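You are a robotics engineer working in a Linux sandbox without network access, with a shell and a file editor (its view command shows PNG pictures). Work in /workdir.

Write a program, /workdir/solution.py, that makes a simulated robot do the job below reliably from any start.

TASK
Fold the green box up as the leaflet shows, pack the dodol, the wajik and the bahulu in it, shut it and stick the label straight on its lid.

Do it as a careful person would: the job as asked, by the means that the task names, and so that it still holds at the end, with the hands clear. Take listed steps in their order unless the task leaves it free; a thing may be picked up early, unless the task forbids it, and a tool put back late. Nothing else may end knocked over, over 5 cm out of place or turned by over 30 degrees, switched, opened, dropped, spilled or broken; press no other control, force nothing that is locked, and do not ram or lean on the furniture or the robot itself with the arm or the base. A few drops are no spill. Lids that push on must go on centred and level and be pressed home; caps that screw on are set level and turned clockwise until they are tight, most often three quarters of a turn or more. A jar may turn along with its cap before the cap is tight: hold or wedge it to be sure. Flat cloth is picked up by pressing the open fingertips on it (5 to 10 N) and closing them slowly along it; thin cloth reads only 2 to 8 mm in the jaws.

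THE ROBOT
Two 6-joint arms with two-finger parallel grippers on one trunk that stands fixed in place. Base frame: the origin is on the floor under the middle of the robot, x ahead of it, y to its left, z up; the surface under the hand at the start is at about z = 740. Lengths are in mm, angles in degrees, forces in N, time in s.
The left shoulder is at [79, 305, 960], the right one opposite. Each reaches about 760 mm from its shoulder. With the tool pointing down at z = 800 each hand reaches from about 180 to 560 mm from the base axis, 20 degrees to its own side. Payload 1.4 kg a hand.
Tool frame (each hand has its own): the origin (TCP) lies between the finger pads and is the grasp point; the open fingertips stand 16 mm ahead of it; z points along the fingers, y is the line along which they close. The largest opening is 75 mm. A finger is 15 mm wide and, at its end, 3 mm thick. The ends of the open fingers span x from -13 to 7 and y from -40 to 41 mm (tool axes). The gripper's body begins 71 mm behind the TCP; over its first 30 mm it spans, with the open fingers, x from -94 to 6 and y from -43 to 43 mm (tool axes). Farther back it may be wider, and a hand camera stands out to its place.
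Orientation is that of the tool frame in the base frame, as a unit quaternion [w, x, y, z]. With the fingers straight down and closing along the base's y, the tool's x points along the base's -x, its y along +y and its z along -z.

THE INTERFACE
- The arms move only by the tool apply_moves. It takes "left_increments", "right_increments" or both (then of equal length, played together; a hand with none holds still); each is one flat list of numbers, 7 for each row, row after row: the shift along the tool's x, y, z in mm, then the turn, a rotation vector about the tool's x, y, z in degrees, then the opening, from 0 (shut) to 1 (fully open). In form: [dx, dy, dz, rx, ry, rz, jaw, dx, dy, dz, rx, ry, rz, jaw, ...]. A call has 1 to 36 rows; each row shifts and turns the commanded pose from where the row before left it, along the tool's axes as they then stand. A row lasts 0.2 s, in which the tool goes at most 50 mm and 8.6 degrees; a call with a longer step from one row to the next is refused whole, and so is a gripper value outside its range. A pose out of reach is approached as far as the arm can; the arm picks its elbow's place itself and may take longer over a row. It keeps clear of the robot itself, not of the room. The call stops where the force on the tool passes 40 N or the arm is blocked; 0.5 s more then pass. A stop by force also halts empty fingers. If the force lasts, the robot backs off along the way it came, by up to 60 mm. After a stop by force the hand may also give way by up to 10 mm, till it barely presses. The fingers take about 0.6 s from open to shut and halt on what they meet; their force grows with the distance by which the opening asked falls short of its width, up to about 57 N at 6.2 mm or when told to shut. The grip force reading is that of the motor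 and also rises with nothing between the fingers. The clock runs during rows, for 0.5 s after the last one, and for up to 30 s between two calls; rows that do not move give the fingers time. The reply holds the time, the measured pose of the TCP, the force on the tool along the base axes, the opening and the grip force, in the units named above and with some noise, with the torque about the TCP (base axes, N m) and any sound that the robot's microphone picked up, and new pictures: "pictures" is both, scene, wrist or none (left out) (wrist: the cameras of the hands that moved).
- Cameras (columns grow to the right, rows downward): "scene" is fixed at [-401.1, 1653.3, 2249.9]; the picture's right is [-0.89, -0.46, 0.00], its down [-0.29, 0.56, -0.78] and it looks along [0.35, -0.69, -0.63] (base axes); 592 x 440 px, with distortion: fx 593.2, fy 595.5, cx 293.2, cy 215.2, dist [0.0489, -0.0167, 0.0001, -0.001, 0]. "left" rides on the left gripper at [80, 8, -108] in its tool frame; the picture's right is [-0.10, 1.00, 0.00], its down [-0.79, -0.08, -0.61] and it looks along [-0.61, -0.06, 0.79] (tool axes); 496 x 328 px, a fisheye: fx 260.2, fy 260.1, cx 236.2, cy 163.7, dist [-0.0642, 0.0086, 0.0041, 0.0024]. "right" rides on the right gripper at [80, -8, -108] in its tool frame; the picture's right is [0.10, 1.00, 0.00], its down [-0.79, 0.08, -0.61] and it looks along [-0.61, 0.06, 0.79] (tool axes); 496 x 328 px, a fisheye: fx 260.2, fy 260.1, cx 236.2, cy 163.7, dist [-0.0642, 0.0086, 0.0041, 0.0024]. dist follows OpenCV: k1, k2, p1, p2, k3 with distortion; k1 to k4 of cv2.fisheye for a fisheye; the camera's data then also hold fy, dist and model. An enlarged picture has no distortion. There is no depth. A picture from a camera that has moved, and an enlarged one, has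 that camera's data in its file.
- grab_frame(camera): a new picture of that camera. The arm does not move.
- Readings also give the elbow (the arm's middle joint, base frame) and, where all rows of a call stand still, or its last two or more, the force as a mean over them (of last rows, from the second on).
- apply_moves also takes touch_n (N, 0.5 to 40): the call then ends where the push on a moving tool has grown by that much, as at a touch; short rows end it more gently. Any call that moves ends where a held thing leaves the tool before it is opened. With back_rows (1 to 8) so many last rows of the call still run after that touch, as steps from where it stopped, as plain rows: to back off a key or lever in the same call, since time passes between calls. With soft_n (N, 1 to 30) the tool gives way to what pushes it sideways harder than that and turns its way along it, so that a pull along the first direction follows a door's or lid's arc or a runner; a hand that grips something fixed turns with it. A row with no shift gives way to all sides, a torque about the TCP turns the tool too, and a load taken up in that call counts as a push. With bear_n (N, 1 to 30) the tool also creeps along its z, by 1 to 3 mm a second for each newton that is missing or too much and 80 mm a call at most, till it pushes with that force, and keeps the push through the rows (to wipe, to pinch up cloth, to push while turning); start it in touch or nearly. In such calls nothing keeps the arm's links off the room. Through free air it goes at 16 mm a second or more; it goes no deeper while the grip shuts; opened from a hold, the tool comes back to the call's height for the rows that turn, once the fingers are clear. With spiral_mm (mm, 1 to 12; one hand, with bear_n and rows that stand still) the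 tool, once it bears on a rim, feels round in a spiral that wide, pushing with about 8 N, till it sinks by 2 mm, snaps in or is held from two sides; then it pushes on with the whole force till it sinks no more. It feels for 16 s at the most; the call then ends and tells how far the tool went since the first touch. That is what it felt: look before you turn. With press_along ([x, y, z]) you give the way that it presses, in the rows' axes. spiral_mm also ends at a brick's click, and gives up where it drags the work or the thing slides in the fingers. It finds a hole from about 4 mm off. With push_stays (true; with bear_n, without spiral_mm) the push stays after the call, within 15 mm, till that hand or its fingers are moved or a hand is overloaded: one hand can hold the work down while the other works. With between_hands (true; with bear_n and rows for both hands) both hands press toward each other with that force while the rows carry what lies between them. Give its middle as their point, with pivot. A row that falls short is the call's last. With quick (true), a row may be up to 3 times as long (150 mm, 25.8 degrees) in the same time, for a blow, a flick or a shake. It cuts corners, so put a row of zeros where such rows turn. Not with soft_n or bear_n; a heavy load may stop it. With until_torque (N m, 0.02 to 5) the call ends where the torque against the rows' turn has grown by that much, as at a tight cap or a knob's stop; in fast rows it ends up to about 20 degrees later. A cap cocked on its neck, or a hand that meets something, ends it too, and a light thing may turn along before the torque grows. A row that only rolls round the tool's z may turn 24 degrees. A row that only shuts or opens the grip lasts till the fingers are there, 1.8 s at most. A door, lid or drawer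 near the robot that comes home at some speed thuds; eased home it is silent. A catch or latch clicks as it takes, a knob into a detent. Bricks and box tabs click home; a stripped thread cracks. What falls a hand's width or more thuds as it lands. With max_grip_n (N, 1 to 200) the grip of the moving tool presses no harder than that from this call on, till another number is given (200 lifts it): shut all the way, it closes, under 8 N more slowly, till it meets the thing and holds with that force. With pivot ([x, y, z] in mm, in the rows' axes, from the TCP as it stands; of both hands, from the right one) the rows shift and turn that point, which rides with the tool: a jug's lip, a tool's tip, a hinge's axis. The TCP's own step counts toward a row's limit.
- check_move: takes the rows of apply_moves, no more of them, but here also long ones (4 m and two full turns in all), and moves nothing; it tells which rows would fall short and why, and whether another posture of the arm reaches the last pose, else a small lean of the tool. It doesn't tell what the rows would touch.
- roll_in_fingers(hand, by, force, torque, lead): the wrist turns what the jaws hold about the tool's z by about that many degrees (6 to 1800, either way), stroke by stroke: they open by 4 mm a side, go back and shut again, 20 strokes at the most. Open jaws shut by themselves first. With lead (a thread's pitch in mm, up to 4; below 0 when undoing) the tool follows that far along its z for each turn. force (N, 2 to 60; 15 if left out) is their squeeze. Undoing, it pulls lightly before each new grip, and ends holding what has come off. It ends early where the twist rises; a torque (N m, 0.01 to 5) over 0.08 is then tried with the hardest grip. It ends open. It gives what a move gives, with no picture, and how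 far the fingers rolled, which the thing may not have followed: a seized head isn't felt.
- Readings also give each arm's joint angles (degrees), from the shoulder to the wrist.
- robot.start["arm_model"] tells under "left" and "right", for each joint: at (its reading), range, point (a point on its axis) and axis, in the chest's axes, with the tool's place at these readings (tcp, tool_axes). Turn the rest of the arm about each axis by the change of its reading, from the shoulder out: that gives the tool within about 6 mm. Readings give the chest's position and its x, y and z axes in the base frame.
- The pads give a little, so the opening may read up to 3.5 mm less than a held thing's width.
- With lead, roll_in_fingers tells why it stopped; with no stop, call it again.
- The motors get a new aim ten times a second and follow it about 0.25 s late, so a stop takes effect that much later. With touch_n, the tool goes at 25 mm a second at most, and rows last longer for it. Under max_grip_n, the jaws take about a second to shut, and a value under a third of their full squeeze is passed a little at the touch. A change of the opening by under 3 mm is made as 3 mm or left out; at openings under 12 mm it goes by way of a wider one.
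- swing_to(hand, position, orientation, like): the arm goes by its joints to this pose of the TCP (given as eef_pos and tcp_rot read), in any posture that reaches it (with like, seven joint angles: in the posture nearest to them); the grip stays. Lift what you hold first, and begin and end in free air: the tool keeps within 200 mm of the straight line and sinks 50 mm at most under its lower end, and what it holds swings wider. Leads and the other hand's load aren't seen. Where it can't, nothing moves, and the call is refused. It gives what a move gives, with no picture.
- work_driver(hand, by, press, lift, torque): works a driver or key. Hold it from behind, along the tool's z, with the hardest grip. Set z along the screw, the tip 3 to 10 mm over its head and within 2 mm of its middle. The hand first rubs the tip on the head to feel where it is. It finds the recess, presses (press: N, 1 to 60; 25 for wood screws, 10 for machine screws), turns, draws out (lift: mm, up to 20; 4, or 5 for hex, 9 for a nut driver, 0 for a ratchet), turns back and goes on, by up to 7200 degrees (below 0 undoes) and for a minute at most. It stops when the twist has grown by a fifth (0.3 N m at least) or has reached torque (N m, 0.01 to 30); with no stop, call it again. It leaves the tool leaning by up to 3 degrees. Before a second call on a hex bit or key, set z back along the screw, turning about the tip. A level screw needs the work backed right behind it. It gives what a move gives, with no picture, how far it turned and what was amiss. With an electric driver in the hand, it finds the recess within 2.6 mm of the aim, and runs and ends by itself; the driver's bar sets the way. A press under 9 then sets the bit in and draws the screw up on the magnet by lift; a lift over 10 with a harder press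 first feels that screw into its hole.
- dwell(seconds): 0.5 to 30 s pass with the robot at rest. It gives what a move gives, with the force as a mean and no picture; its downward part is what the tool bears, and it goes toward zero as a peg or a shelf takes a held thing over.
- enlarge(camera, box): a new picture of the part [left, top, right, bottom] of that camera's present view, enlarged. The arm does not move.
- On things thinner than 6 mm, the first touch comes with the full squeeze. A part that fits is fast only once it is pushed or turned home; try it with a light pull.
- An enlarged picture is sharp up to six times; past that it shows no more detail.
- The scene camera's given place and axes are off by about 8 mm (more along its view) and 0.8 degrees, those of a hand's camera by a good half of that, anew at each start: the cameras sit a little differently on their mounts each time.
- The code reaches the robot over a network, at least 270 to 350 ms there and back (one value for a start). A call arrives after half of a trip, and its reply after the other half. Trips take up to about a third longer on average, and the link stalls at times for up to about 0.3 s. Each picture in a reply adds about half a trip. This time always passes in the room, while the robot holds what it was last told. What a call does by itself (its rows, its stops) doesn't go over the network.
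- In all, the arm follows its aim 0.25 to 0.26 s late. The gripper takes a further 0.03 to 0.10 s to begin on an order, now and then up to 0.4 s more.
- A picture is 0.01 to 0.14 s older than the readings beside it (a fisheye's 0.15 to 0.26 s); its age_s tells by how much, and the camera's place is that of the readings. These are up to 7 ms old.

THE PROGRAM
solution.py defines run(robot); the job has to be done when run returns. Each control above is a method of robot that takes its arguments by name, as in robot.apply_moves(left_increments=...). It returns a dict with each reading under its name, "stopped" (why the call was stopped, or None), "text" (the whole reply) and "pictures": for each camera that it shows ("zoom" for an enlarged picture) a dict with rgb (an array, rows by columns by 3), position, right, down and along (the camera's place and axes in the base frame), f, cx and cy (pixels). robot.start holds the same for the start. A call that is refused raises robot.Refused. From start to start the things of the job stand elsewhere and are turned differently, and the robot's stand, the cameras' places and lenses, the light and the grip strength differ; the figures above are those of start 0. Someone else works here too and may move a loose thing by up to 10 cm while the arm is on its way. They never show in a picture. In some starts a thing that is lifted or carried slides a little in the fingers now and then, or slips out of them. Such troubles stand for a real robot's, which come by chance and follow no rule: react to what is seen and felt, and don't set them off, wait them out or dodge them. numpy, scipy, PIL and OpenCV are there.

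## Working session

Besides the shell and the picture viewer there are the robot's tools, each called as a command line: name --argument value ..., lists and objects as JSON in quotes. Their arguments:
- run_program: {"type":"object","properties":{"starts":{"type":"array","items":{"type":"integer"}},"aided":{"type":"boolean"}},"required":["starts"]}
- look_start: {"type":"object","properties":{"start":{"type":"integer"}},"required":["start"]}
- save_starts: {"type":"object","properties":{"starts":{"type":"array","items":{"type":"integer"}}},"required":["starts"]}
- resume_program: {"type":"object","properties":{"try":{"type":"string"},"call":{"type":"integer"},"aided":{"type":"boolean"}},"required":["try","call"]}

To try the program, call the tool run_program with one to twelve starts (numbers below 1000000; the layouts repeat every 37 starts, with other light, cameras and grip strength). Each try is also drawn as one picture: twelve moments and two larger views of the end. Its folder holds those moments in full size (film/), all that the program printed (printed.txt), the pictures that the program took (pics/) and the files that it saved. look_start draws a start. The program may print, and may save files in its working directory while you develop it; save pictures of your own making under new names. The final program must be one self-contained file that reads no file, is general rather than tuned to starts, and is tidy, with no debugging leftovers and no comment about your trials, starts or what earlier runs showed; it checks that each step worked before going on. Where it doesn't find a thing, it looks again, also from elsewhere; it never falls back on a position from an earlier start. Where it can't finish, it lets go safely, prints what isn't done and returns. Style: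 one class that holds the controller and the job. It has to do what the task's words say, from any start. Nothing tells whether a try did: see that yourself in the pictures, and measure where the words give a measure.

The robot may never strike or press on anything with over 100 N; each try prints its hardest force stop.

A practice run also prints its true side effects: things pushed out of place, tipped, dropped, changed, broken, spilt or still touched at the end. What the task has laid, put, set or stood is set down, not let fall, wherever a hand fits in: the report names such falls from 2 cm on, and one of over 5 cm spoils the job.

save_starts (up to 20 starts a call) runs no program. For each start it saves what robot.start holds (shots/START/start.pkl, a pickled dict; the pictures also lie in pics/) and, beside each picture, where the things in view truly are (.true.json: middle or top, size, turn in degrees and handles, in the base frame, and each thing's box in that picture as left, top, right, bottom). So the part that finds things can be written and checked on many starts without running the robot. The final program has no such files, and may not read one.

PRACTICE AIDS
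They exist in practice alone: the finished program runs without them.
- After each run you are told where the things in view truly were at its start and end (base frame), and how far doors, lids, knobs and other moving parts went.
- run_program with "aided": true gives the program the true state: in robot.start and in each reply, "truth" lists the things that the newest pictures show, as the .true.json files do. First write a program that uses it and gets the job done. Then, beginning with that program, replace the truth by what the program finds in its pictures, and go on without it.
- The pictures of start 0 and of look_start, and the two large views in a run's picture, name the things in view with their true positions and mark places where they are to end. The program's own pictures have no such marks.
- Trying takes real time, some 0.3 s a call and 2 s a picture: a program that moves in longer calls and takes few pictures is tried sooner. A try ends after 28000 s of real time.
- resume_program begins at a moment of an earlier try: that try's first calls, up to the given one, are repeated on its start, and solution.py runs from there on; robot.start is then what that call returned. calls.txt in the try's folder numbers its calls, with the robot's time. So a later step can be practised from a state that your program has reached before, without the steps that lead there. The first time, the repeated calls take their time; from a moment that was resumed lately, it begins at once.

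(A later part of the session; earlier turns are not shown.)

```bash
cd /workdir && (timeout 560 python3 sim/go.py 9 0 & timeout 560 python3 sim/go.py 22 0 & wait); ./sm.sh sim/out/run_start9/out.txt sim/out/run_start22/out.txt | cut -c1-220
```

```text
22 robot 1238 s; real 265 s; calls 603
9 robot 1557 s; real 430 s; calls 673
# sim/out/run_start9/out.txt

94 lever left inner l [316 35 -86] c43 | li=22(22)
108 fold left inner 115 l [318 36 -86] c50 | lt=3(16) li=54(40)
121 lever right inner r [321 35 -87] c57 | lt=3(16) li=54(40) ri=21(21)
137 fold right inner 115 r [320 36 -87] c65 | lt=3(16) li=54(40) rt=2(18) ri=55(39)
151 slide by right inner r [326 32 -87] to [247. -14 -79] c72 | lt=3(16) li=54(40) rt=3(18) ri=56(39)
164 lever tuck l [248 -15 -79] c78 | tuck=19(20) lt=3(16) li=54(40) rt=2(18) ri=55(39)
180 fold tuck 140 l [248 -14 -78] c86 | tuck=79(82) lt=3(16) li=54(40) rt=3(18) ri=55(39)
208 slide by tuck l [249 -15 -79] to [341 -39 -47] c94 | tuck=79(82) lt=3(16) li=54(40) rt=4(18) ri=54(39)
220 lever front r [346 -44 -47] c100 | front=18(18) lt=3(16) li=54(40) rt=4(18) ri=54(39)
245 fold front 142 l [353 -50 -44] c109 !SNAG the flap is not in the fingers | front=18(18) lt=3(16) li=54(40) rt=4(18) ri=55(39)
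264 fold front 142 l [368 -30 -43. ] c116 !SNAG the flap is not in the fingers | front=18(18) lt=3(16) li=54(40) rt=5(18) ri=55(39)
277 fold front 110 l [376 -18 -41] c123 !SNAG the flap is not in the fingers | front=20(18) lt=3(16) li=54(40) rt=5(18) ri=55(39)
291 fold front 92 l [386. -10 -42] c130 | front=45(46) lt=3(16) li=54(40) rt=5(18) ri=56(39)
304 push front r [401 7 -42] c140 | front=88(82) lfe=0(-3) lt=3(16) li=54(40) rfe=1(-3) rt=6(18) ri=54(39)
354 slide by front l [403 6 -41] to [375 -66 -1] c153 | front=80(82) lt=3(16) li=54(40) rfe=1(-3) rt=5(18) ri=53(39)
372 lever right wing l [374. -61 -1] c159 | front=79(82) lt=3(16) li=54(40) rfe=0(-3) rt=6(18) ri=52(39) rw=20(20)
392 fold right wing 150 r [373 -62 -1] c170 !SNAG the flap is not in the fingers | front=79(82) lt=3(16) li=54(40) rfe=0(-3) rt=6(18) ri=51(39) rw=19(20)
414 fold right wing 150 l [364 -64 0] c179 | lt=4(16) li=54(40) rt=7(18) ri=50(39) rw=86(88)
452 slide by front r [361 -70 -1] to [381 -90 -1] c190 NONE NONE | front=80(82) lt=4(16) li=54(40) rt=7(18) ri=51(39)
483 slide by front r [377 -75 40] to [ 385 -107 0] c202 | front=80(82) lt=4(16) li=54(40) rt=7(18) ri=50(39)
503 lever left wing l [387 -98 0] c208 | lt=3(16) li=52(40) lw=22(19) rt=8(18) ri=50(39)
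523 fold left wing 110 l [386 -96 -0] c218 !SNAG the flap is not in the fingers | lt=2(16) li=52(40) lw=22(19) rt=8(18) ri=50(39) rw=85(88)
539 fold left wing 92 l [393 -99 -2] c226 | lt=2(16) li=51(40) lw=45(47) rt=8(18) ri=50(39)
552 push left wing l [ 414 -104 -6. ] c235 | lt=3(16) li=53(40) lw=88(88) rt=7(18) ri=48(39)
585 lid back l [ 416 -102 -6] c247 | back=42(40) lid=-66(-63) lt=3(16) li=53(40) rt=9(18) ri=50(39)
638 slide by front r [ 412 -114 -6] to [387 -94. -14] c262 | front=80(82) lid=-64(-61) lt=3(16) li=53(40) rt=9(18) ri=49(39)
650 back wall l [387 -92 -14] c271 | back=75(75) lid=-67(-67) lt=3(16) li=53(40) rbe=-0(-5) rt=9(18) ri=49(39)
697 back wall l [385 -93 -14] c284 | back=79(79) lid=-66(-67) lbe=-2(-20) lt=3(16) li=53(40) rbe=-0(-20) rt=9(18) ri=49(39)
745 back wall l [385 -92 -13] c298 !t=786.8 call 303: right palm touches right wing 0.8 | back=81(81) lid=-67(-67) lbe=-20(-29) rbe=-20(-29)
793 push right front ear r [ 386 -112 -14] c311 | rfe=79(78)
826 slide by front r [ 387 -113 -14. ] to [384 -92 -38. ] c321 !SNAG the flap is not in the fingers | front=81(83)
844 push left front ear l [ 390 -109 -14] c331 | lfe=83(83)
884 slide by front r [ 390 -109 -14] to [386 -67 -46] c341 | front=81(83)
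905 push left back ear l [377 -81 -46] c352 | lbe=84(83)
944 push right back ear r [378. -82 -45] c363 | rbe=82(83)
974 raise left l [377 -83. -46] c374 | lo=48(48) lt=16(6)
1002 slide by front l [378 -83 -45] to [358 -64. -37] c385 | front=80(83) lt=15(6)
1019 slide by front l [354 -60 -37. ] to [375 -61 -29. ] c391 | front=80(83) lt=15(6)
1030 raise right r [379 -63 -27] c400 | lt=14(6) ro=49(48)
1070 roll right r [373 -59 -28] c413 !SOUND sound click | lt=15(6) rfe=80(90) rbe=82(90) ro=89(89) rt=90(71) ri=90(106)
1132 slide by front l [375 -57 -28. ] to [414. -76 -44. ] c432 | front=89(91) rt=73(66) ri=106(111)
1151 roll left l [417 -75 -43] c440 !SOUND sound click | lfe=85(90) lbe=83(89) lo=92(89) lt=90(62) li=87(115) rt=73(66) ri=105(111) !TRAY DONE
1196 put the dodol l [415 -89 -42. ] c461 !SNAG the dodol can't be found | lfe=84(90) lbe=82(89) lt=90(62) li=87(115) rt=73(66) ri=105(111)
1271 slide by front r [418 -90 -42. ] to [379 -31. -26. ] c504 | front=89(91) lfe=84(89) lbe=82(89) lt=90(62) li=87(115) rt=73(66) ri=106(111)
1302 put the wajik l [381 -32 -26] c524 !SNAG the wajik can't be found | lfe=83(89) lbe=82(89) lt=91(62) li=89(115) rt=73(66) ri=105(111)
1369 make room r [383 -32 -25] c565 | back=88(84) lfe=83(89) lbe=82(89) lt=89(62) li=86(115) rt=74(66) ri=106(111)
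1389 make room r [383 -33 -26] c573 | front=95(91) back=88(84) lfe=83(89) lbe=82(89) lt=89(62) li=87(115) rt=74(66) ri=106(111)
1402 make room r [383 -32 -26] c581 | front=95(91) back=88(84) lid=-70(-67) lfe=83(89) lbe=82(89) lt=90(62) li=88(115) rt=74(66) ri=107(111)
1431 put the bahulu l [383 -33. -26] NONE c603 !SNAG the bahulu can't be found NONE | lfe=83(89) lbe=82(89) lt=90(62) li=87(115) rt=74(66) ri=106(111) !SNAG no step can be done with the box where it is | lfe=83(89) lbe=8
# sim/out/run_start22/out.txt

90 lever right inner r [296 -69. -90] c43 | ri=22(22)
105 fold right inner 115 r [302 -68 -88] c51 !SNAG the flap is not in the fingers | rt=1(11) ri=47(34)
118 lever right wing r [260 -55 -74] c58 | rt=1(11) ri=47(34) rw=20(20)
144 fold right wing 150 r [272 -50 -72] c68 !SNAG the flap is not in the fingers | rt=2(11) ri=47(34) rw=19(20)
158 lever tuck l [260. -37 -69] c77 | tuck=18(19) rt=1(11) ri=45(34)
180 fold tuck 140 l [259 -37 -68] c86 | tuck=79(82) rt=2(11) ri=45(34)
207 fold right wing 150 r [258 -42 -68] c95 !SNAG the flap is not in the fingers | rt=3(11) ri=46(34) rw=19(20)
229 fold right wing 110 r [253 -36 -65] c103 !SNAG the flap is not in the fingers | rt=3(11) ri=46(34) rw=19(20)
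243 fold right wing 92 r [246 -32 -63] c110 !SNAG the flap is not in the fingers | rt=3(11) ri=46(34) rw=20(20)
255 fold right wing 150 l [240 -27 -61] c118 !SNAG the flap is not in the fingers | tuck=79(82) rt=3(11) ri=44(34) rw=19(20)
280 fold right wing 110 l [230 -22 -58] c126 !SNAG the flap is not in the fingers | tuck=79(82) rt=1(11) ri=43(34) rw=18(20)
294 fold right wing 92 l [225 -18 -57. ] c133 !SNAG the flap is not in the fingers | rt=2(11) ri=43(34) rw=19(20)
307 fold right wing 150 l [219 -14 -55] c140 !SNAG the flap is not in the fingers | rt=2(11) ri=43(34) rw=23(20)
325 fold right wing 110 l [213 -10 -53] c150 !SNAG the flap is not in the fingers | rt=1(11) ri=43(34) rw=19(20)
339 fold right wing 92 l [204 -5 -51] c157 !SNAG the flap is not in the fingers | rt=1(11) ri=44(34) rw=19(20)
352 slide by tuck l [197 -1 -50] to [354 -99 -2] c164 | tuck=78(82) rt=2(11) ri=44(34)
368 lever front r [ 354 -100 -2] c170 | front=19(19) tuck=79(82) rt=3(11) ri=45(34)
385 fold front 142 r [356 -98. -2. ] c180 | front=81(84) lfe=-0(-22) rfe=-0(-22) rt=3(11) ri=45(34)
425 fold right wing 110 l [355. -96 -1] c192 !SNAG the flap is not in the fingers | rw=19(20)
444 fold right wing 150 l [348 -99. -0] c199 !SNAG the flap is not in the fingers | rw=19(20)
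460 fold right wing 150 l [ 339 -102 1] c207 !SNAG the flap is not in the fingers | rw=22(20)
477 fold right wing 92 l [ 329 -109 4. ] c215 !SNAG the flap is not in the fingers | rw=21(20)
491 fold right wing 110 l [ 319 -114 6] c222 !SNAG the flap is not in the fingers | rw=21(20)
504 fold right wing 92 l [ 308 -119 8] c229 !SNAG the flap is not in the fingers | rbe=-3(0) rw=21(20)
517 fold right wing 110 l [ 298 -125 10] c236 !SNAG the flap is not in the fingers | rbe=-3(0) rw=21(20)
530 fold right wing 92 l [ 287 -132 12] c243 !SNAG the flap is not in the fingers | rbe=-3(0) ro=-3(-0) rw=21(20)
544 slide by front r [ 278 -138 14] to [ 351 -139 6] c250 | front=82(84) tuck=79(82)
562 fold right wing 150 l [ 348 -133 6] c259 !SNAG the flap is not in the fingers | rw=17(20)
583 fold right wing 150 l [ 338 -138 9] c267 !SNAG the flap is not in the fingers | rw=18(20)
600 fold right wing 110 l [ 333 -142 10] c275 !SNAG the flap is not in the fingers | rw=20(20)
614 fold right wing 92 l [ 326 -148 12] c282 !SNAG the flap is not in the fingers | ro=-3(-0) rw=21(20)
627 fold right wing 110 l [ 315 -155 14] c289 !SNAG the flap is not in the fingers | rbe=-3(0) ro=-3(-0) rw=21(20)
640 fold right wing 92 l [ 306 -162 16] c296 !SNAG the flap is not in the fingers | rbe=-4(0) ro=-4(-0) rw=21(20)
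653 fold right wing 110 l [ 295 -170 18] c303 !SNAG the flap is not in the fingers | rbe=-4(0) ro=-4(-0) rw=22(20)
666 fold right wing 92 l [ 282 -178 20] c310 !SNAG the flap is not in the fingers | rbe=-4(0) ro=-4(-0) rw=21(20)
679 slide by front r [ 272 -187 22] to [ 358 -190 6] c317 | front=82(84) ro=-4(-0) ri=38(34)
694 fold right wing 110 l [ 355 -187 7] c324 !SNAG the flap is not in the fingers | rbe=-3(0) ro=-4(-0) rw=17(20)
709 fold right wing 92 l [ 345 -193 9] c332 !SNAG the flap is not in the fingers | rbe=-3(0) ro=-4(-0) ri=38(34) rw=19(20)
722 fold right wing 110 l [ 340 -197. 11. ] c339 !SNAG the flap is not in the fingers | rbe=-3(0) ro=-4(-0) ri=38(34) rw=21(20)
735 fold right wing 92 l [ 334 -201 12] c346 !SNAG the flap is not in the fingers | tuck=85(82) rbe=-3(0) ro=-4(-0) ri=38(34) rw=21(20)
748 fold right wing 110 l [ 323 -208 15] c353 !SNAG the flap is not in the fingers | rbe=-3(0) ro=-4(-0) ri=38(34) rw=21(20)
761 fold right wing 92 l [ 316 -213 17. ] c360 !SNAG the flap is not in the fingers | tuck=85(82) rbe=-4(0) ro=-4(-0) ri=38(34) rw=21(20)
774 slide by front r [ 305 -222. 19] to [ 352. -164 3] c368 | front=81(84) ro=-4(-0) ri=38(34)
790 fold right wing 110 l [ 355 -164 3] c374 !SNAG the flap is not in the fingers | front=81(84) ro=-4(-0) ri=38(34) rw=20(20)
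808 fold right wing 92 l [ 345 -169 5] c382 !SNAG the flap is not in the fingers | front=81(84) tuck=85(82) rbe=-3(0) ro=-4(-0) ri=38(34) rw=21(20)
821 fold right wing 110 l [ 337 -173 8. ] c389 !SNAG the flap is not in the fingers | rbe=-4(0) ro=-4(-0) ri=38(34) rw=20(20)
834 fold right wing 92 l [ 329 -179 10. ] c396 !SNAG the flap is not in the fingers | rbe=-4(0) ro=-4(-0) ri=38(34) rw=21(20)
847 fold right wing 110 l [ 318 -185 12] c403 !SNAG the flap is not in the fingers | rbe=-4(0) ro=-4(-0) ri=38(34) rw=21(20)
860 fold right wing 92 l [ 308 -192 14] c410 !SNAG the flap is not in the fingers | tuck=85(82) rbe=-4(0) ro=-4(-0) ri=38(34) rw=21(20)
873 slide by front r [ 298 -199 16] to [ 352 -161 8] c417 | front=81(84) ro=-4(-0) ri=38(34)
885 fold right wing 110 l [ 352 -161 8] c423 !SNAG the flap is not in the fingers | ro=-4(-0) ri=38(34) rw=20(20)
900 fold right wing 92 l [ 343 -168 10] c431 !SNAG the flap is not in the fingers | rbe=-3(0) ro=-4(-0) ri=38(34) rw=21(20)
913 fold right wing 110 l [ 332 -174 12] c438 !SNAG the flap is not in the fingers | lw=3(0) rbe=-3(0) ro=-4(-0) ri=38(34) rw=22(20)
926 fold right wing 92 l [ 323 -181 14] c445 !SNAG the flap is not in the fingers | tuck=85(82) lw=3(0) rbe=-4(0) ro=-4(-0) ri=38(34) rw=21(20)
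939 fold right wing 110 l [ 312 -189 17] c452 !SNAG the flap is not in the fingers | tuck=85(82) lw=3(0) rbe=-4(0) ro=-4(-0) ri=38(34) rw=22(20)
952 fold right wing 92 l [ 304 -195 19] c459 !SNAG the flap is not in the fingers | lw=3(0) rbe=-4(0) ro=-4(-0) ri=38(34) rw=21(20)
965 slide by front r [ 291 -205. 21] to [ 351 -168 -2] c466 | front=82(84) lw=3(0) ro=-3(-0) ri=39(34)
978 fold right wing 110 l [ 350 -165 -2] c472 !SNAG the flap is not in the fingers | tuck=85(82) ro=-4(-0) ri=38(34) rw=21(20)
993 fold right wing 92 l [ 339 -169 -0] c480 !SNAG the flap is not in the fingers | front=81(84) tuck=85(82) rbe=-3(0) ro=-4(-0) ri=38(34) rw=21(20)
1006 fold right wing 110 l [ 331. -173 1] c487 !SNAG the flap is not in the fingers | rbe=-3(0) ro=-4(-0) ri=39(34) rw=21(20)
1019 fold right wing 92 l [ 323 -177 4. ] c494 !SNAG the flap is not in the fingers | tuck=85(82) rbe=-3(0) ro=-4(-0) ri=39(34) rw=21(20)
1032 fold right wing 110 l [ 311 -182 6] c501 !SNAG the flap is not in the fingers | rbe=-3(0) ro=-4(-0) ri=39(34) rw=21(20)
1045 fold right wing 92 l [ 304 -186 8] c508 !SNAG the flap is not in the fingers | tuck=85(82) rbe=-4(0) ro=-3(-0) ri=39(34) rw=21(20)
1058 slide by front r [ 292 -192 10] to [ 352 -152 10] c516 | front=82(84) ro=-3(-0) ri=39(34)
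1074 fold right wing 110 l [ 355 -150 10] c522 !SNAG the flap is not in the fingers | ro=-3(-0) ri=39(34) rw=21(20)
1091 fold right wing 150 l [ 346 -156 12] c531 !SNAG the flap is not in the fingers | ri=39(34) rw=21(20)
1111 fold right wing 110 l [ 335 -163 15] c541 !SNAG the flap is not in the fingers | ri=38(34) rw=21(20)
1125 fold right wing 92 l [ 325 -172 18] c548 !SNAG the flap is not in the fingers | rbe=-3(0) ro=-3(-0) ri=38(34) rw=21(20)
1138 fold right wing 110 l [ 314 -180 20] c555 !SNAG the flap is not in the fingers | rbe=-3(0) ro=-3(-0) ri=39(34) rw=22(20)
1151 fold right wing 92 l [ 305 -187 22] c562 !SNAG the flap is not in the fingers | rbe=-4(0) ro=-3(-0) ri=38(34) rw=22(20)
1164 fold right wing 110 l [ 293. -197 24. ] c569 !SNAG the flap is not in the fingers | rbe=-4(0) ro=-3(-0) ri=39(34) rw=21(20)
1177 fold right wing 92 l [ 283 -206 26] c576 !SNAG the flap is not in the fingers | rbe=-4(0) ro=-3(-0) ri=39(34) rw=21(20)
1190 slide by front r [ 271 -216 28] to [ 351 -142 4] c583 | front=81(84) ri=39(34)
1204 fold right wing 110 l [ 345 -141 4] c589 !SNAG the flap is not in the fingers | ri=38(34) rw=21(20)
1219 fold right wing 150 l [ 335 -147 6] c598 !SNAG the flap is not in the fingers | ri=39(34) rw=21(20)
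```

```bash
cd /workdir && ./sm.sh runs/024_start8/out.txt runs/024_start9/out.txt | sed -E 's/ (lt|rt)=\S+//g' | cut -c1-190 | head -70; ls runs/024_start8 | head -30
```

```text
# runs/024_start8/out.txt

85 lever left inner l [ 360 -50 -103] c41 | li=19(19)
103 fold left inner 115 l [ 359 -52 -102] !STOPPED stopped in row 14 (left hand): the held thing left the tool; t !SNAG the arm stopped: stopped in row 14 (left hand): the held thing le | li
115 fold left inner 115 l [ 356 -80 -102] !STOPPED stopped in row 12 (left hand): the held thing left the tool; t !SNAG the arm stopped: stopped in row 12 (left hand): the held thing le NONE
131 fold left inner 115 l [ 351 -88 -104. ] c66 | li=35(54)
145 lever right inner r [ 348 -93 -103] c73 | li=35(54) ri=19(19)
167 fold right inner 115 r [ 345 -95 -104] !STOPPED stopped in row 14 (right hand): the held thing left the tool;  !SNAG the arm stopped: stopped in row 14 (right hand): the held thing l | l
181 fold right inner 115 r [ 356 -72 -104] !STOPPED stopped in row 14 (right hand): the held thing left the tool;  !SNAG the arm stopped: stopped in row 14 (right hand): the held thing l | l
195 fold right inner 115 r [ 357 -40 -101] c98 | li=33(53) ri=33(52)
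209 lever front r [ 359 -31 -102. ] c106 | front=21(20) li=33(53) ri=33(52)
235 fold front 110 l [ 356 -33 -101] !STOPPED stopped in row 16 (left hand): the held thing left the tool; t !SNAG the arm stopped: stopped in row 16 (left hand): the held thing le | front=3
254 fold front 110 r [ 382. -39 -102] !STOPPED stopped in row 12 (right hand): the held thing left the tool;  !SNAG the arm stopped: stopped in row 12 (right hand): the held thing l NONE | f
276 fold front 92 l [ 388 -41 -102] c134 | front=48(48) li=35(52) ri=32(51)
295 push front l [ 397 -48 -103] c143 | front=52(53) li=35(52) ri=32(51)
343 push front l [ 398 -49 -103] c156 | front=53(54) li=35(52) ri=32(51)
395 push front r [ 396 -50 -103] c169 !STOPPED right hand out of reach, approached as far as the arm can row  !SNAG the arm stopped: right hand out of reach, approached as far as th | front=
457 push front r [ 398 -30 -104] !STOPPED stopped in row 6 (left hand): the arm was blocked (hand on som !SNAG the arm stopped: stopped in row 6 (left hand): the arm was blocke | front=75(75
475 push front l [ 418 41 -107. ] c195 | front=95(95) lfe=-14(-40) rfe=-13(-40)
530 slide by front l [ 418 42 -107] to [ 378 37 -171] c207 | front=91(91)
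548 lever tuck r [ 379 43. -170] c213 | tuck=23(25)
571 fold tuck 152 r [ 379 43 -170] !STOPPED stopped in row 12 (right hand): the held thing left the tool;  !SNAG the arm stopped: stopped in row 12 (right hand): the held thing l | tuck=25(2
587 lever left wing r [ 368 61 -169] c230 !STOPPED stopped in row 12 (right hand): the arm was blocked (hand on s !SNAG the arm stopped: stopped in row 12 (right hand): the arm was bloc | lw
614 lever left wing r [ 364 56 -170] c241 !STOPPED stopped in row 12 (right hand): the arm was blocked; the comma !SNAG the arm stopped: stopped in row 12 (right hand): the arm was bloc !STO
640 fold left wing 152 r [ 370 55 -169] !STOPPED stopped in row 14 (right hand): the held thing left the tool;  !SNAG the arm stopped: stopped in row 14 (right hand): the held thing l | lw=5
661 fold left wing 152 r [ 353 59 -173] c263 | lw=100(77)
701 fold left wing 152 r [ 345 66 -172] c274 | lw=89(90)
734 fold tuck 152 r [ 347 68 -173] !STOPPED stopped in row 12 (right hand): the held thing left the tool;  !SNAG the arm stopped: stopped in row 12 (right hand): the held thing l | tuck=27(2
748 fold tuck 110 r [ 344 88 -172. ] c290 | tuck=57(56)
763 push tuck r [ 344 98 -172. ] c299 | tuck=78(79)
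# runs/024_start9/out.txt

98 lever left inner l [318 15 -88] c41 | li=1(-0)
119 lever right inner r [317 16. -88] c50 | ri=19(19)
143 fold right inner 115 r [312 13 -89] c60 !SNAG the flap is not in the fingers | ri=23(38)
162 lever left inner l [308 43 -93] c68 | li=18(18) ri=23(38)
183 fold left inner 115 l [308 43 -93. ] !STOPPED stopped in row 13 (left hand): the held thing left the tool; t !SNAG the arm stopped: stopped in row 13 (left hand): the held thing le | li=
197 fold left inner 115 l [314 19 -92] c85 | li=38(46) ri=23(37)
211 slide by left inner l [315 5 -92] to [ 235 12 -100] !STOPPED stopped in row 8 (left hand): the held thing left the tool; th !SNAG the arm stopped: stopped in row 8 (left hand): the held 
223 slide by left inner l [303 4 -96] to [ 245. 31 -104] c99 | li=39(46) ri=23(37)
236 lever tuck r [ 246 16 -102] c105 | tuck=3(3) li=39(45) ri=23(37)
260 lever tuck r [ 250 12 -102. ] c114 | tuck=19(21) li=40(45) ri=23(37)
280 fold tuck 152 r [ 251 12 -102. ] c124 | tuck=12(15) ri=25(37)
321 lever tuck r [ 235 19 -102] c134 | tuck=23(25) ri=25(37)
342 fold tuck 152 r [ 234 22 -103] !STOPPED stopped in row 18 (right hand): the held thing left the tool;  !SNAG the arm stopped: stopped in row 18 (right hand): the held thing l | tuck=26(3
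361 fold tuck 152 l [ 220 30 -103] !STOPPED stopped in row 10 (left hand): the held thing left the tool; t !SNAG the arm stopped: stopped in row 10 (left hand): the held thing le | tuck=40(3
387 fold tuck 152 l [ 219 32 -102] c164 !STOPPED stopped in row 10 (left hand): the arm was blocked; the comman !SNAG the arm stopped: stopped in row 10 (left hand): the arm was block | lid=
407 slide by tuck r [211 30 -96] to [ 247 40 -136] c175 | tuck=81(78)
427 lever left wing r [ 259 14 -133. ] c181 !STOPPED stopped in row 12 (right hand): the arm was blocked (hand on s !SNAG the arm stopped: stopped in row 12 (right hand): the arm was bloc | 
453 fold left wing 152 r [ 257 9 -133] !STOPPED stopped in row 30 (right hand): the held thing left the tool;  !SNAG the arm stopped: stopped in row 30 (right hand): the held thing l | lw=45
472 fold left wing 152 r [ 261 -9 -136] c200 !STOPPED stopped in row 11 (right hand): the force on the tool passed i !SNAG the arm stopped: stopped in row 11 (right hand): the force on the N
494 fold left wing 152 l [ 249 -45 -143] c211 | tuck=75(71) lw=92(90)
534 fold tuck 152 r [ 250 -43 -143] c221 | tuck=94(94)
572 slide by tuck r [ 248 -50 -143] to [ 314 -27 -151] c230 | tuck=93(94)
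588 lever front r [ 311 -25 -150] c237 !STOPPED stopped in row 12 (right hand): the held thing left the tool;  !SNAG the arm stopped: stopped in row 12 (right hand): the held thing l | front
612 lever front r [ 313 -25 -149] c248 | front=20(22)
634 fold front 150 r [ 309 -25 -150. ] !STOPPED stopped in row 14 (right hand): the held thing left the tool;  !SNAG the arm stopped: stopped in row 14 (right hand): the held thing l | front
649 fold front 150 r [ 323 -43 -151] !STOPPED stopped in row 12 (right hand): the held thing left the tool;  !SNAG the arm stopped: stopped in row 12 (right hand): the held thing l | front=3
668 lever right wing r [ 337 -57 -154] c273 | rw=26(25)
693 fold front 150 r [ 333 -53 -150] !STOPPED stopped in row 10 (right hand): the held thing left the tool;  !SNAG the arm stopped: stopped in row 10 (right hand): the held thing l | front=3
709 fold front 110 r [ 333 -55 -151. ] !STOPPED stopped in row 12 (right hand): the held thing left the tool;  !SNAG the arm stopped: stopped in row 12 (right hand): the held thing l NONE | 
725 fold front 110 r [ 334 -56 -152. ] !STOPPED stopped in row 12 (right hand): the held thing left the tool;  !SNAG the arm stopped: stopped in row 12 (right hand): the held thing l NONE | 
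743 push front l [ 337 -57 -153] c312 | front=45(46) tuck=90(93) ri=36(32)
799 fold right wing 110 r [ 338. -54. -153] !STOPPED stopped in row 14 (right hand): the held thing left the tool;  !SNAG the arm stopped: stopped in row 14 (right hand): the held thing l | 
calls.txt
ck0_call38.pkl
ck10_call120.pkl
ck11_call130.pkl
ck12_call138.pkl
ck13_call150.pkl
ck14_call163.pkl
ck15_call180.pkl
ck16_call189.pkl
ck17_call203.pkl
ck18_call210.pkl
ck19_call219.pkl
ck1_call47.pkl
ck20_call227.pkl
ck21_call238.pkl
ck22_call251.pkl
ck23_call260.pkl
ck24_call271.pkl
ck25_call280.pkl
ck26_call287.pkl
ck27_call294.pkl
ck2_call54.pkl
ck3_call63.pkl
ck4_call70.pkl
ck5_call79.pkl
ck6_call87.pkl
ck7_call95.pkl
ck8_call102.pkl
ck9_call112.pkl
film
```

```bash
cd /workdir && python3 sim/film.py 22 "[66,68,69,70,95,96]" "(300,-250,120)" 700 && grep -n -A6 "=== fold right wing 150" sim/out/run_start22/out.txt | head -24 | cut -c1-260
```

```text
24:=== fold right wing 150 by right t=144.0 cost -27 along [-0.   5.  -8.7] box [272.2 -50.2 -72.3] 
25-  look right [67] hits 85 0.93 misfit 2 place [271.9 -50.9 -72.2]  rt=1(11)~3.0 ri=47(34)~4.3 0.1s
26-[68] pinch t=151.9 | r tip[ 84.3 174.5  38.8] err[ -2.9 -11.7  -4. ] F[ 1.5 -2.1 -1.1] w0 B268,-23,741,-67,0 riw=34.4 rlw=19.6 rwt=11.5
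27-SNAG the flap is not in the fingers
28-  look right [73] hits 194 0.79 misfit 0 place [260.  -37.7 -69.2] NEW rt=2(11)~2.4 ri=47(34)~3.0 rw=19(20)~1.0 0.3s
29-steps 5 fold
30-=== lever tuck by left t=158.9 cost -25 along [  0.   -0.5 -10. ] box [260.  -37.7 -69.2] 
--
46:=== fold right wing 150 by right t=207.7 cost -23 along [-0.   6.7 -7.4] box [258.7 -42.1 -68.2] 
47-  look right [94] hits 151 1.00 misfit 0 place [258.6 -42.2 -68.2]  rt=2(11)~3.0 ri=45(34)~4.1 0.1s
48-[95] pinch t=221.4 | r tip[ 87.5 181.7  41.7] err[ 0.5 -4.1 -0.9] F[ 1.5 -1.8 -1.1] w0 B261,-22,741,-64,0 riw=34.4 rlw=19.6 rwt=11.5 tf=81.7
49-SNAG the flap is not in the fingers
50-  look right [100] hits 217 0.79 misfit 0 place [253.3 -36.6 -65.7] NEW rt=3(11)~2.5 ri=46(34)~3.8 rw=19(20)~1.0 0.2s
51-steps 8 fold
52-=== fold right wing 110 by right t=229.2 cost -29 along [-0.   2.6 -9.7] box [253.3 -36.6 -65.7] 
--
64:=== fold right wing 150 by left t=255.9 cost -31 along [ -0.   0. -10.] box [240.4 -27.6 -61.8] 
65-  look left [117] hits 196 0.68 misfit 2 place [241.8 -27.6 -61.7]  rt=3(11)~3.0 ri=46(34)~4.1 0.2s
66-[118] pinch t=272.6 | l tip[ 85.3 187.8  34.7] err[-1.7  6.4 -4.6] F[12.4  3.2 -0.3] w0 B238,-8,741,-57,0 riw=34.4 rlw=19.6 rwt=11.5 tf=81.7
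67-SNAG the flap is not in the fingers
68-  look left [123] hits 205 0.63 misfit 1 place [230.3 -22.1 -58.7] NEW tuck=79(82)~0.4 rt=3(11)~2.3 ri=44(34)~2.7 rw=19(20)~1.3 0.3s
69-steps 11 fold
70-=== fold right wing 110 by left t=280.1 cost -33 along [ -0.   0. -10.] box [230.3 -22.1 -58.7] 
--
```

```bash
cd /workdir && python3 blk.py runs/024_start8 'fold' 'liw|riw|fw|tf|llw|lwt' 9 | cut -c1-170; ls runs/024_start8 | grep -v ck; grep -n "def pinch_ways" -A45 runs/024_start8/*.py 2>/dev/null | head -70
```

```text
=== fold left inner 115 by left t=103 cost -33 along [-0 0 -10] box [359 -52 -102]
STOPPED stopped in row 14 (left hand): the held thing left the tool;
look left [54] [356 -80 -102] NEW 0.5s
=== fold left inner 115 by left t=115 cost -33 along [-0 0 -10] box [356 -80 -102]
STOPPED stopped in row 12 (left hand): the held thing left the tool;
look left [61] NONE 1.1s
look left [63] [351 -88 -104 ] NEW 0.2s
=== fold left inner 115 by left t=131 cost -32 along [-0 0 -10] box [351 -88 -104 ]
[66] pinch x1.00 t=139 | l tip[-167 0 19] err[-1 0 -15] F[-0 -1 0] w2 B342,-86,742,-103,0 liw=68 lwt=12.4
[67] over x1.00 t=141 | l tip[-160 1 6] err[-0 1 -12] F[-3 -1 2] w2 B343,-93,742,-103,0 liw=105 lwt=8.3
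[68] back x1.00 t=142 | l tip[-170 -0 6] err[-1 -0 -13] F[0 0 0] w2 B339,-85,742,-103,0 liw=84 lwt=2.7
[69] leave x1.00 t=145 | l tip[-172 -0 73] err[-0 -0 -0] F[0 0 -1 ] w34 B337,-92,742,-103,0 liw=54 lwt=1.3
look left [70] [348 -93 -103] NEW 0.2s
=== fold right inner 115 by right t=167 cost -33 along [ 0 0 -10] box [345 -95 -104]
STOPPED stopped in row 14 (right hand): the held thing left the tool;
look right [87] [356 -72 -104] NEW 0.5s
=== fold right inner 115 by right t=181 cost -33 along [ 0 0 -10] box [356 -72 -104]
STOPPED stopped in row 14 (right hand): the held thing left the tool;
look right [95] [357 -40 -101] NEW 0.4s
=== fold right inner 115 by right t=195 cost -33 along [ 0 0 -10] box [357 -40 -101]
[98] pinch x1.00 t=203 | r tip[166 0 27] err[1 0 -8] F[0 -0 0] w2 B349,-34,743,-101,1 liw=52 riw=66.1
[99] over x1.00 t=204 | r tip[149 1 10] err[-7 1 -15] F[1 -1 0] w2 B357,-17,742,-102,0 liw=52 riw=101.8
[100] back x1.00 t=206 | r tip[175 -1 15] err[ 6 -1 -11] F[-1 1 -1 ] w2 B345,-40,742,-101,0 liw=52 riw=78.7
[101] leave x1.00 t=209 | r tip[171 0 82] err[-0 0 0] F[-0 1 -1] w34 B348,-25,742,-101,0 liw=52 lwt=0 riw=52.1
look right [102] [359 -31 -102 ] NEW 0.2s
=== fold front 110 by left t=235 cost -33 along [ 0 0 -10] box [356 -33 -101]
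STOPPED stopped in row 16 (left hand): the held thing left the tool;
look left [120] [382 -39 -102] NEW front=32(32)~0 lfe=4(1)~1 0.5s
=== fold front 110 by right t=254 cost -33 along [ 0 0 -10] box [382 -39 -102]
STOPPED stopped in row 12 (right hand): the held thing left the tool;
look right [128] NONE 1.3s
look right [130] [388 -41 -102] NEW front=33(33)~0 0.2s
=== fold front 92 by left t=276 cost -33 along [ 0 0 -10] box [388 -41 -102]
[134] pinch x1.00 t=290 | l tip[-42 -59 20] err[ 2 -4 -15] F[-1 -1 1] w2 B370,-39,742,-102,0 fw=89 liw=52.0
[135] over x1.00 t=292 | l tip[-40 -59 19] err[1 -1 -0] F[-3 -1 6] w2 B370,-40,741,-102,0 fw=91 liw=52.0
[136] back x1.00 t=293 | l tip[-40 -62 19] err[1 -0 -0] F[2 3 7] w2 B370,-40,742,-102,0 fw=80 liw=52.0
[137] leave x1.00 t=295 | l tip[-41 -69 74] err[0 0 0] F[-0 0 -0] w34 B387,-43,742,-103,0 fw=48 liw=52.0
look left [138] [397 -48 -103] NEW front=48(48)~0 0.2s
calls.txt
film
film.png
log.pkl
out.txt
pics
printed.txt
solution.py
1370:    def pinch_ways(self, name, spots, leans, angle=90.0, depth=30.0):
1371-        """Waypoints that close a hand on a raised flap and stand it at an angle; the grip on it; the costs."""
1372-        panel, rest = self.panels[name], self.flap_angle(name)
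1373-        length = FLAPS[name][0]
1374-        spot, flip, lean = choices(spots, (1, -1), leans)
1375-        x = panel.axis * flip[:, None]
1376-        turns = aimed(-panel.way * cos(lean[:, None]) + x * sin(lean[:, None]), x)
1377-        outward = -np.sign(turns[:, 2, 1])
1378-        frame = self.folded(self.flap_at(name, angle))[name]
1379-
1380-        def at_edge(a, deep, jaw, clear=0, **more):
1381-            edge = carry(self.folded(self.flap_at(name, a))[name], panel.hinge + panel.way * length + panel.axis * spot[:, None])
1382-            at = np.c_[-6.3 * np.sign(lean), outward * (jaw / 2 - clear), 0 * lean]
1383-            return to(placed(frame[:3, :3] @ turns, edge - frame[:3, :3] @ panel.way * deep, at), jaw=jaw,
1384-                      angles=self.flap_at(name, a), **more)
1385-
1386-        def tip_up(rest, before):
1387-            deep = min(depth, length * sin(rest) + 1)
1388-            span = lambda a: deep / np.tan(np.radians(a + 90 - angle))
1389-            wide = min(span(rest) + 24, OPEN)
1390-            ways = [at_edge(rest, before, wide, 7, force=0 * Z), at_edge(rest, deep, wide, 7)]
1391-            ways += [at_edge(a, deep, min(span(a) + 4, wide - 6), -1.5, force=-PINCH_PRESS * Z, rows=2)
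1392-                     for a in np.linspace(rest, angle, 2 + int((angle - rest) / 11))[:-1]]
1393-            ways.append(at_edge(angle, deep, 0, rows=3))
1394-            return ways + tip_up(self.set_by(rest, angle), 12) if deep < depth - 4 and before < 0 else ways
1395-
1396-        if rest < angle - 22:
1397-            ways = tip_up(rest, -22)
1398-        else:
1399-            slant = depth * np.tan(np.radians(min(rest - angle, 55)))
1400-            ways = [at_edge(rest, deep, 36 + abs(slant), 18 + max(slant, 0)) for deep in (-22, depth)]
1401-            ways.append(at_edge(angle, depth, 0, rows=3))
1402-        return ways, inv(frame) @ ways[-1]["goal"], abs(lean) / 5 + abs(angle - 90) / 8
1403-
1404-    def pinch(self, job):
1405-        self.play(job, "pinch", max_grip_n=200)
1406-        if self.width(job.hand) > 7:
1407-            raise Snag("the flap is not in the fingers")
1408-        planned = self.arms[job.hand].goal
1409-        off = self.where(job.hand)[:3, 3] - planned[:3, 3]
1410-        job.place, job.slip = shift(off * (1, 1, 0)) @ job.place, shift(planned[2, :3] * off[2])
1411-
1412-    def letting_go(self, name, grip, angles):
1413-        frame = self.folded(angles)[name]
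1414-        along = frame[:3, :3] @ self.panels[name].way
1415-        return [to(frame @ grip, jaw=0, angles=angles, force=0 * Z), to(jaw=34, rows=2), to(shift(along * 55) @ frame @ grip)]
```

```bash
cd /workdir && cat > sim/tr.py <<'EOF'
"""Harness for single-step trials: from tr import *; p, r = fresh(start, angles, place)"""
import sys, os, time, pickle, traceback
os.environ['OPENBLAS_NUM_THREADS'] = '1'; sys.path.insert(0, '/workdir/sim'); import sim
from sim import *
d = '/workdir/sim/out/run_start9_' + os.environ.get('TAG', 't'); os.makedirs(d, exist_ok=True); os.chdir(d); open('prog.py', 'w').write(open('/workdir/solution.py').read()); sys.path.insert(0, d)
import prog
pre = dict(inner=45, top=8); pre2 = dict(pre, wing=88, tuck=82); pre3 = dict(pre2, front=83); pre4 = dict(pre3, back=82, lid=-62); pre6 = dict(pre4, front_ear=80, back_ear=80)
pre7 = dict(pre6, outer=90, top=90, inner=90, front=88, back=88, front_ear=90, back_ear=90)
def fresh(n, angles, place, seed=0, clear=True):
    state, r, calls = pickle.load(open(f'/workdir/sim/out/run_start{n}/ck0.pkl', 'rb')); p = prog.Dev(r)
    p.__dict__.update({a: b for a, b in state.items() if a not in ('robot', 'panels', 'edges', 'hand', 'fingers', 'radii', 'rim')}); p.robot.n = calls; p.random = np.random.default_rng(seed)
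    r.film = True; r.log = prog.OUT
    for name, v in angles.items():
        name = name.replace('_', ' ')
        for m in [name] if name in p.angles else ['left ' + name, 'right ' + name]: p.angles[m] = v; i = r.cn.index(m); r.d.qpos[r.ca[i]] = np.radians(v); r.rest[i] = v; p.unsure[m] = 3.
    for h in HANDS: p.park(h)
    def setb(body, P): a = r.m.jnt_qposadr[r.m.body(body).jntadr[0]]; r.d.qpos[a:a + 3] = P[:3, 3] / 1e3; r.d.qpos[a + 3:a + 7] = Rotation.from_matrix(P[:3, :3]).as_quat()[[3, 0, 1, 2]]
    r.setb = setb if False else None
    P = planar(*place, 740.05); setb('floor', inv(p.offset) @ P)
    if clear:
        for i, k in enumerate(prog.SWEETS): setb(k, planar(300 + 100 * i, 800, 0, 749.1)); p.note(k, None)
    r.d.qvel[:] = 0; mj.mj_forward(r.m, r.d); r.idle(1); p.box_places.append(np.array(place, float)); p.touched = True; p.adjust(); p.wait(.5); p.inspect('left', {})
    return p, r
def do(p, step, move=False):
    job = p.arrange(step, p.box)
    if not job: return None
    b0 = prog.true_place(p); ok = 'ok'
    try: job.step.run(job)
    except prog.Snag as e: ok = str(e)[:30]; p.recover(e)
    p.wait(.5); return job, ok, prog.true_place(p) - b0
def keep(r): pickle.dump(r.frames, open('frames.pkl', 'wb'))
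EOF
cat > sim/t_flip.py <<'EOF'
from tr import *
R = np.random.default_rng(1)
def begin(s, job):
    prog._begin(s, job); job.place = shift(R.normal(0, 1, 3) * (2, 2, 1.8)) @ job.place
prog.Dev.begin = begin
for press, ang in eval(sys.argv[1]):
    prog.FLIP_PRESS = press; out = []; R = np.random.default_rng(1)
    for k in range(12):
        name, place = [('right wing', (350, -100, -5)), ('front', (380, -40, -50)), ('left inner', (330, 20, -88)), ('tuck', (250, -15, -80))][k % 4]
        p, r = fresh((9, 22)[k // 4 % 2], {name: 19}, place, k); r.m.geom_friction[[i for i, g in enumerate(r.gname) if g.endswith('pad')], 0] = (1, .7, 1.3)[k // 4]
        res = do(p, p.fold_step(name, 120, 0, ang))
        out.append('-' if not res else '%d%s/%d' % (p.now(name) + (p.now('left top') if 'inner' in name else 0), '' if res[1] == 'ok' else '!', norm(res[2][:2])))
    print(press, ang, *out, flush=True)
EOF
cd sim && time (TAG=t python3 t_flip.py "[(1.5,90),(4,90),(7,90)]" & TAG=u python3 t_flip.py "[(1.5,65),(4,72),(4,60)]"; wait)
```

```text
1.5 65 - 63/10 57/14 - - 63/14 28!/1 - - 62/12 59/19 -
1.5 90 18!/14 17!/17 58/3 63/17 18!/15 63/31 58/11 18!/19 18!/19 45/32 57/6 34/27
4 72 - 62/9 58/13 63/4 - 62/6 57/77 63/1 - 63/10 57/20 63/1
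4 90 63/14 17!/33 58/5 63/16 18!/29 63/26 58/4 63/13 63/18 61/24 59/7 20/35
4 60 - 62/9 58/12 - - 62/7 59/2 - - 62/7 58/11 -
7 90 63/15 17!/32 58/5 63/19 62/12 17!/48 58/4 63/13 63/17 25!/50 58/9 26!/29
real	3m22.606s
user	5m40.568s
sys	0m1.156s
```

```bash
cd /workdir && python3 - <<'EOF'
import sys; sys.path.insert(0,'/workdir')
from ed import edit
edit('01_const.py',('HOLD, LEVER_PRESS, FLIP_PRESS, PINCH_PRESS, SWEET_GRIP, TWIST = 15.0, 19.0, 1.5, 3.5, 4.0, 450.0','HOLD, LEVER_PRESS, PINCH_PRESS, SWEET_GRIP, TWIST = 15.0, 19.0, 3.8, 4.0, 450.0'))
edit('40_fold.py',('FLIP_PRESS','PINCH_PRESS'),
('''f"fold {name} {peak}"''','''f"fold {name} from {angle} to {peak}"'''),
(('''        steps = [(0, self.fold_step, name, peak, seconds, tilt) for tilt in (90, 72)]''','''    def folding_steps'''),
'''        if angle < 38:
            return [(rank, self.fold_step, name, top, seconds * (top == peak), start)
                    for rank, start, top in ((0, 70, peak), (1, 70, 105), (1.5, 60, 95), (7, 90, peak), (8, 84, 95))]
        return [(0, self.fold_step, name, peak, seconds, start) for start in (90, 72)] + [(1, self.push_step, name, peak, seconds)]

'''))
EOF
grep -n "TRAY DONE" sim/out/run_start9/out.txt; awk '/TRAY DONE/{f=1} f' sim/out/run_start9/out.txt | sed -E 's/ (lt|rt|li|ri|lfe|lbe|rfe|rbe|[lr][a-z][a-z]|[fb]w|tf|l)=\S+//g' | cut -c1-200 | head -50
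```

```text
306:TRAY DONE
TRAY DONE
steps 44 dodol
[451] near t=1190.4 | l tip[-165.9  318.2   19.5] err[ 0.1 -0.8 -6. ] F[1.3 1.3 2.9] w68.0 B414,-101,741,-41,0
[454] down t=1193.8 | l tip[-165.6  318.8    1.7] err[ 0.4 -0.1  0.2] F[1.  1.2 6. ] w68.0 B414,-101,741,-41,0
[455] jaw t=1195.1 | l tip[-163.2  320.4    1.6] err[2.8 1.5 0.1] F[1.2 0.6 5.4] w46.0 B414,-101,741,-41,0
[456] up t=1196.7 | l tip[-166.5  317.7   50.3] err[-0.5 -1.2 -6.2] F[-1.8 -1.5 -4.1] w46.0 B414,-101,741,-41,0
=== put the dodol by left t=1196.7 cost -24 along [ 0.   2.4 -9.7] box [415.1 -89.6 -42. ] 
  look left [459] hits 274 0.61 misfit 1 place [415.3 -90.  -42.1]  0.4s
[461] near t=1208.1 | l tip[-32.1   2.   24.9] err[ 1.5  2.7 -4.2] F[ 3.4 -0.5  1.3] w46.0 B414,-101,741,-41,0
[464] down t=1211.6 | l tip[-31.8  -1.5   4.4] err[ 1.8 -0.8 -0.7] F[ 2.1 -0.8  2.6] w46.0 B414,-101,741,-41,0
[466] jaw t=1214.0 | l tip[-34.1  -1.4   4.5] err[-0.5 -0.6 -0.5] F[ 2.6 -1.   2.9] w55.0 B414,-101,741,-41,0
[467] up t=1215.8 | l tip[-29.4  -1.5  93.2] err[ 4.1 -0.8  3.1] F[-4.2  0.2 -3.4] w55.0 B414,-101,741,-41,0
SNAG the dodol can't be found
  look left [499] hits 314 0.59 misfit 1 place [418.1 -90.3 -42. ] NEW 1.0s
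steps 45 dodol
   thing wajik far 280 at [456.2 357.6] 127 off [ 0.1 -2.2] 0.2
   thing bahulu far 284 at [290.8 455.2] 133 off [-1.5  3.2] 0.2
   thing label far 324 at [ 364.7 -338.9] -69 off [1.6 1.8] 0.4
   thing dodol far 0 at [393.9 -74.7] 138 off [ 5.8 -3.7] 0.3
steps 46 wajik
=== slide by front by right t=1271.2 cost -33 along [  0.   0. -10.] box [418.1 -90.3 -42. ] to [379.2 -31.  -26. ]
  look right [503] hits 291 0.71 misfit 3 place [417.  -90.3 -42.1]  0.5s
[504] pinch t=1279.0 | r tip[-40.8 -53.1  34.5] err[ 5.1  1.4 -1.2] F[-1.1 -3.   7.7] w2.6 B414,-102,743,-43,1
[506] leave t=1283.7 | r tip[-38.8 -54.7  86.1] err[ 6.2 -0.6 -2.4] F[ 1.1 -0.8 -3.5] w34.0 B379,-43,741,-25,0
  look right [507] hits 303 0.69 misfit 2 place [381.9 -32.2 -26.2] NEW front=89(91)~0.8 0.7s
steps 47 wajik
[512] near t=1294.5 | l tip[-103.4  370.3   28.1] err[ 5.8 -5.8  2.6] F[ 1.8 -0.3  3.5] w68.0 B379,-43,741,-25,0
[515] down t=1298.0 | l tip[-105.9  375.3    5. ] err[ 3.3 -0.8  3.6] F[1.4 1.6 3.8] w68.0 B379,-43,741,-25,0
[518] jaw t=1301.3 | l tip[-108.2  375.2    2.3] err[ 1.1 -0.9  0.9] F[-1.1  0.5  2.6] w46.1 B379,-43,741,-25,0
[519] up t=1302.9 | l tip[-107.9  374.7   58.7] err[ 1.3 -1.4  2.2] F[-0.5 -0.6 -4.2] w46.1 B379,-43,741,-25,0
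=== put the wajik by left t=1302.9 cost -25 along [-0.  -2.4 -9.7] box [381.9 -32.2 -26.2] 
  look left [522] hits 167 0.47 misfit 2 place [383.3 -32.2 -26.1]  0.9s
[524] near t=1316.8 | l tip[34.8  5.9 33.9] err[-0.2 -3.4  4.9] F[ 3.  -0.6  1.6] w46.1 B379,-43,741,-25,0
[527] down t=1320.3 | l tip[36.4  6.9 11.7] err[ 1.5 -2.5  6.7] F[ 3.  -0.1  2.6] w46.1 B379,-43,741,-25,0
[529] jaw t=1322.7 | l tip[34.2  7.6  7.6] err[-0.7 -1.8  2.7] F[ 3.  -0.9  0.8] w55.0 B379,-43,741,-25,0
[530] up t=1324.5 | l tip[ 37.6   6.5 101.8] err[ 2.5 -2.8 11.8] F[-3.3  1.3 -3.6] w55.0 B379,-43,741,-25,0
SNAG the wajik can't be found
  look left [561] hits 376 0.75 misfit 1 place [383.9 -32.3 -25.8] NEW 0.9s
steps 48 wajik
   thing bahulu far 284 at [290.8 455.2] 133 off [-1.5  3.2] 0.2
   thing label far 324 at [ 364.7 -338.9] -69 off [1.6 1.8] 0.4
   thing dodol far 0 at [362.2 -14.2] 156 off [ 4.7 -2.7] 0.5
   thing wajik far 0 at [419.6 -48. ] 154 off [ 5.7 -0.9] 0.6
steps 49 bahulu
=== make room by right t=1369.7 cost -30 along [ 0.   2.1 -9.8] box [383.9 -32.3 -25.8] 
  look right [564] hits 244 0.53 misfit 1 place [384.  -33.2 -25.8]  1.1s
[565] near t=1382.0 | r tip[-2.4 -5.7 30.1] err[-8.9  0.5  2.4] F[0.  1.3 3.6] w0 B379,-43,741,-25,0
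[568] down t=1385.5 | r tip[ 2.5 -7.4  8.8] err[-3.9 -1.2  3.1] F[1.2 0.5 3.6] w0 B379,-43,741,-25,0
[569] spread t=1389.5 | r tip[ 3.9 -6.5 90.7] err[-2.6 -0.2  5. ] F[-0.5 -1.  -3.8] w40.0 B379,-43,741,-25,0
  look right [570] hits 236 0.52 misfit 0 place [383.7 -33.1 -26.2] NEW back=88(84)~0.9 0.7s
```

```bash
cd /workdir && ./mk.sh x2 && cat >> sim/tr.py <<'EOF'
def resume(n, k, tag=''):
    state, r, calls = pickle.load(open(f'/workdir/sim/out/run_start{n}{tag}/ck{k}.pkl', 'rb')); p = prog.Dev(r)
    p.__dict__.update({a: b for a, b in state.items() if a not in ('robot', 'panels', 'edges', 'hand', 'fingers', 'radii', 'rim')}); p.robot.n = calls; r.film = True; r.log = prog.OUT
    return p, r
def show(views, name='/workdir/v/f.png', cols=3):
    ims = [np.uint8(v.rgb * (0.6 + 0.4 * v.free[..., None])) for v in views if v is not None]
    while len(ims) % cols: ims.append(ims[0] * 0)
    cv2.imwrite(name, np.vstack([np.hstack(ims[i:i + cols]) for i in range(0, len(ims), cols)])[..., ::-1])
EOF
cat > sim/t1.py <<'EOF'
from tr import *
p, r = resume(9, 49)
vs = [p.view_of('left', p.box, np.array([160, 80, 0]), (230, 300)) for _ in range(3)]
for v in vs: print(v and (list(v.found), carry(inv(p.box), p.eye(v)[:3, 3])))
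show(vs)
EOF
cd sim && python3 t1.py
```

```text
None
None
NoneTraceback (most recent call last):
  File "/workdir/sim/t1.py", line 5, in <module>
    show(vs)
    ~~~~^^^^
  File "/workdir/sim/tr.py", line 39, in show
    cv2.imwrite(name, np.vstack([np.hstack(ims[i:i + cols]) for i in range(0, len(ims), cols)])[..., ::-1])
                      ~~~~~~~~~^^^^^^^^^^^^^^^^^^^^^^^^^^^^^^^^^^^^^^^^^^^^^^^^^^^^^^^^^^^^^^^^
    return _nx.concatenate(arrs, 0, dtype=dtype, casting=casting)
           ~~~~~~~~~~~~~~~^^^^^^^^^^^^^^^^^^^^^^^^^^^^^^^^^^^^^^^
ValueError: need at least one array to concatenate
```

```bash
cd /workdir && python3 - <<'EOF'
import sys; sys.path.insert(0,'/workdir')
from ed import edit
edit('25_things.py',
(('''        for k in np.argsort(ways)[:60]:''','''    def seek('''),
'''        near, poses = np.argsort(ways)[:70], list(self.folded().values())
        unseen = np.array([1 - self.in_sight(h, goals[k], corners, poses).mean() for k in near])
        for k in near[np.argsort(ways[near] + 1500 * unseen)[:4]]:
            with suppress(Snag):
                self.reach(h, goals[k], OPEN)
                return self.shoot(h)
        return None

    def view_inside(self):
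        """A view of the inside of the tray. The box's place is taken anew from it."""
        view = self.view_of("left", self.box @ shift(0, 0, 21), np.array([130, 76, 0]), (215, 290))
        if view and self.look("left", view):
            view.found = self.notice(view)
        return view

'''),
('''self.view_of(home, self.box, np.array([160, 80, 0]), (230, 300))''','self.view_inside()'))
edit('50_pack.py',('''self.view_of("left", self.box, np.array([160, 80, 0]), (230, 300))''','self.view_inside()'))
EOF
./mk.sh x2; cd sim; cat > t1.py <<'EOF'
from tr import *
p, r = resume(9, 49)
vs = [p.view_inside() for _ in range(3)]
for v in vs: print(v and (list(v.found), carry(inv(p.box), p.eye(v)[:3, 3])))
show(vs); prog.report_things(p)
EOF
python3 t1.py; tail -5 out/run_start9_t/out.txt | cut -c1-200
```

```text
(['dodol', 'wajik'], array([-50.3,  72.7, 258.5]))
(['wajik'], array([-30.8,  95. , 217.1]))
(['wajik'], array([-28.7, 100.8, 215. ]))
  look left [567] hits 230 0.59 misfit 1 place [384.1 -31.7 -25.9]  lfe=83(89)~1.9 lbe=82(89)~1.7 lt=91(62)~2.4 li=89(115)~2.4 rt=74(66)~1.9 ri=106(111)~1.8 0.9s
   thing bahulu far 284 at [290.8 455.2] 133 off [-1.5  3.2] 0.2
   thing label far 324 at [ 364.7 -338.9] -69 off [1.6 1.8] 0.4
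   thing dodol far 0 at [359.8 -12.4] 155 off [ 1.8 -2.1] 0.1
   thing wajik far 0 at [414.9 -49.5] 154 off [ 2.1 -4.3] 0.2
```

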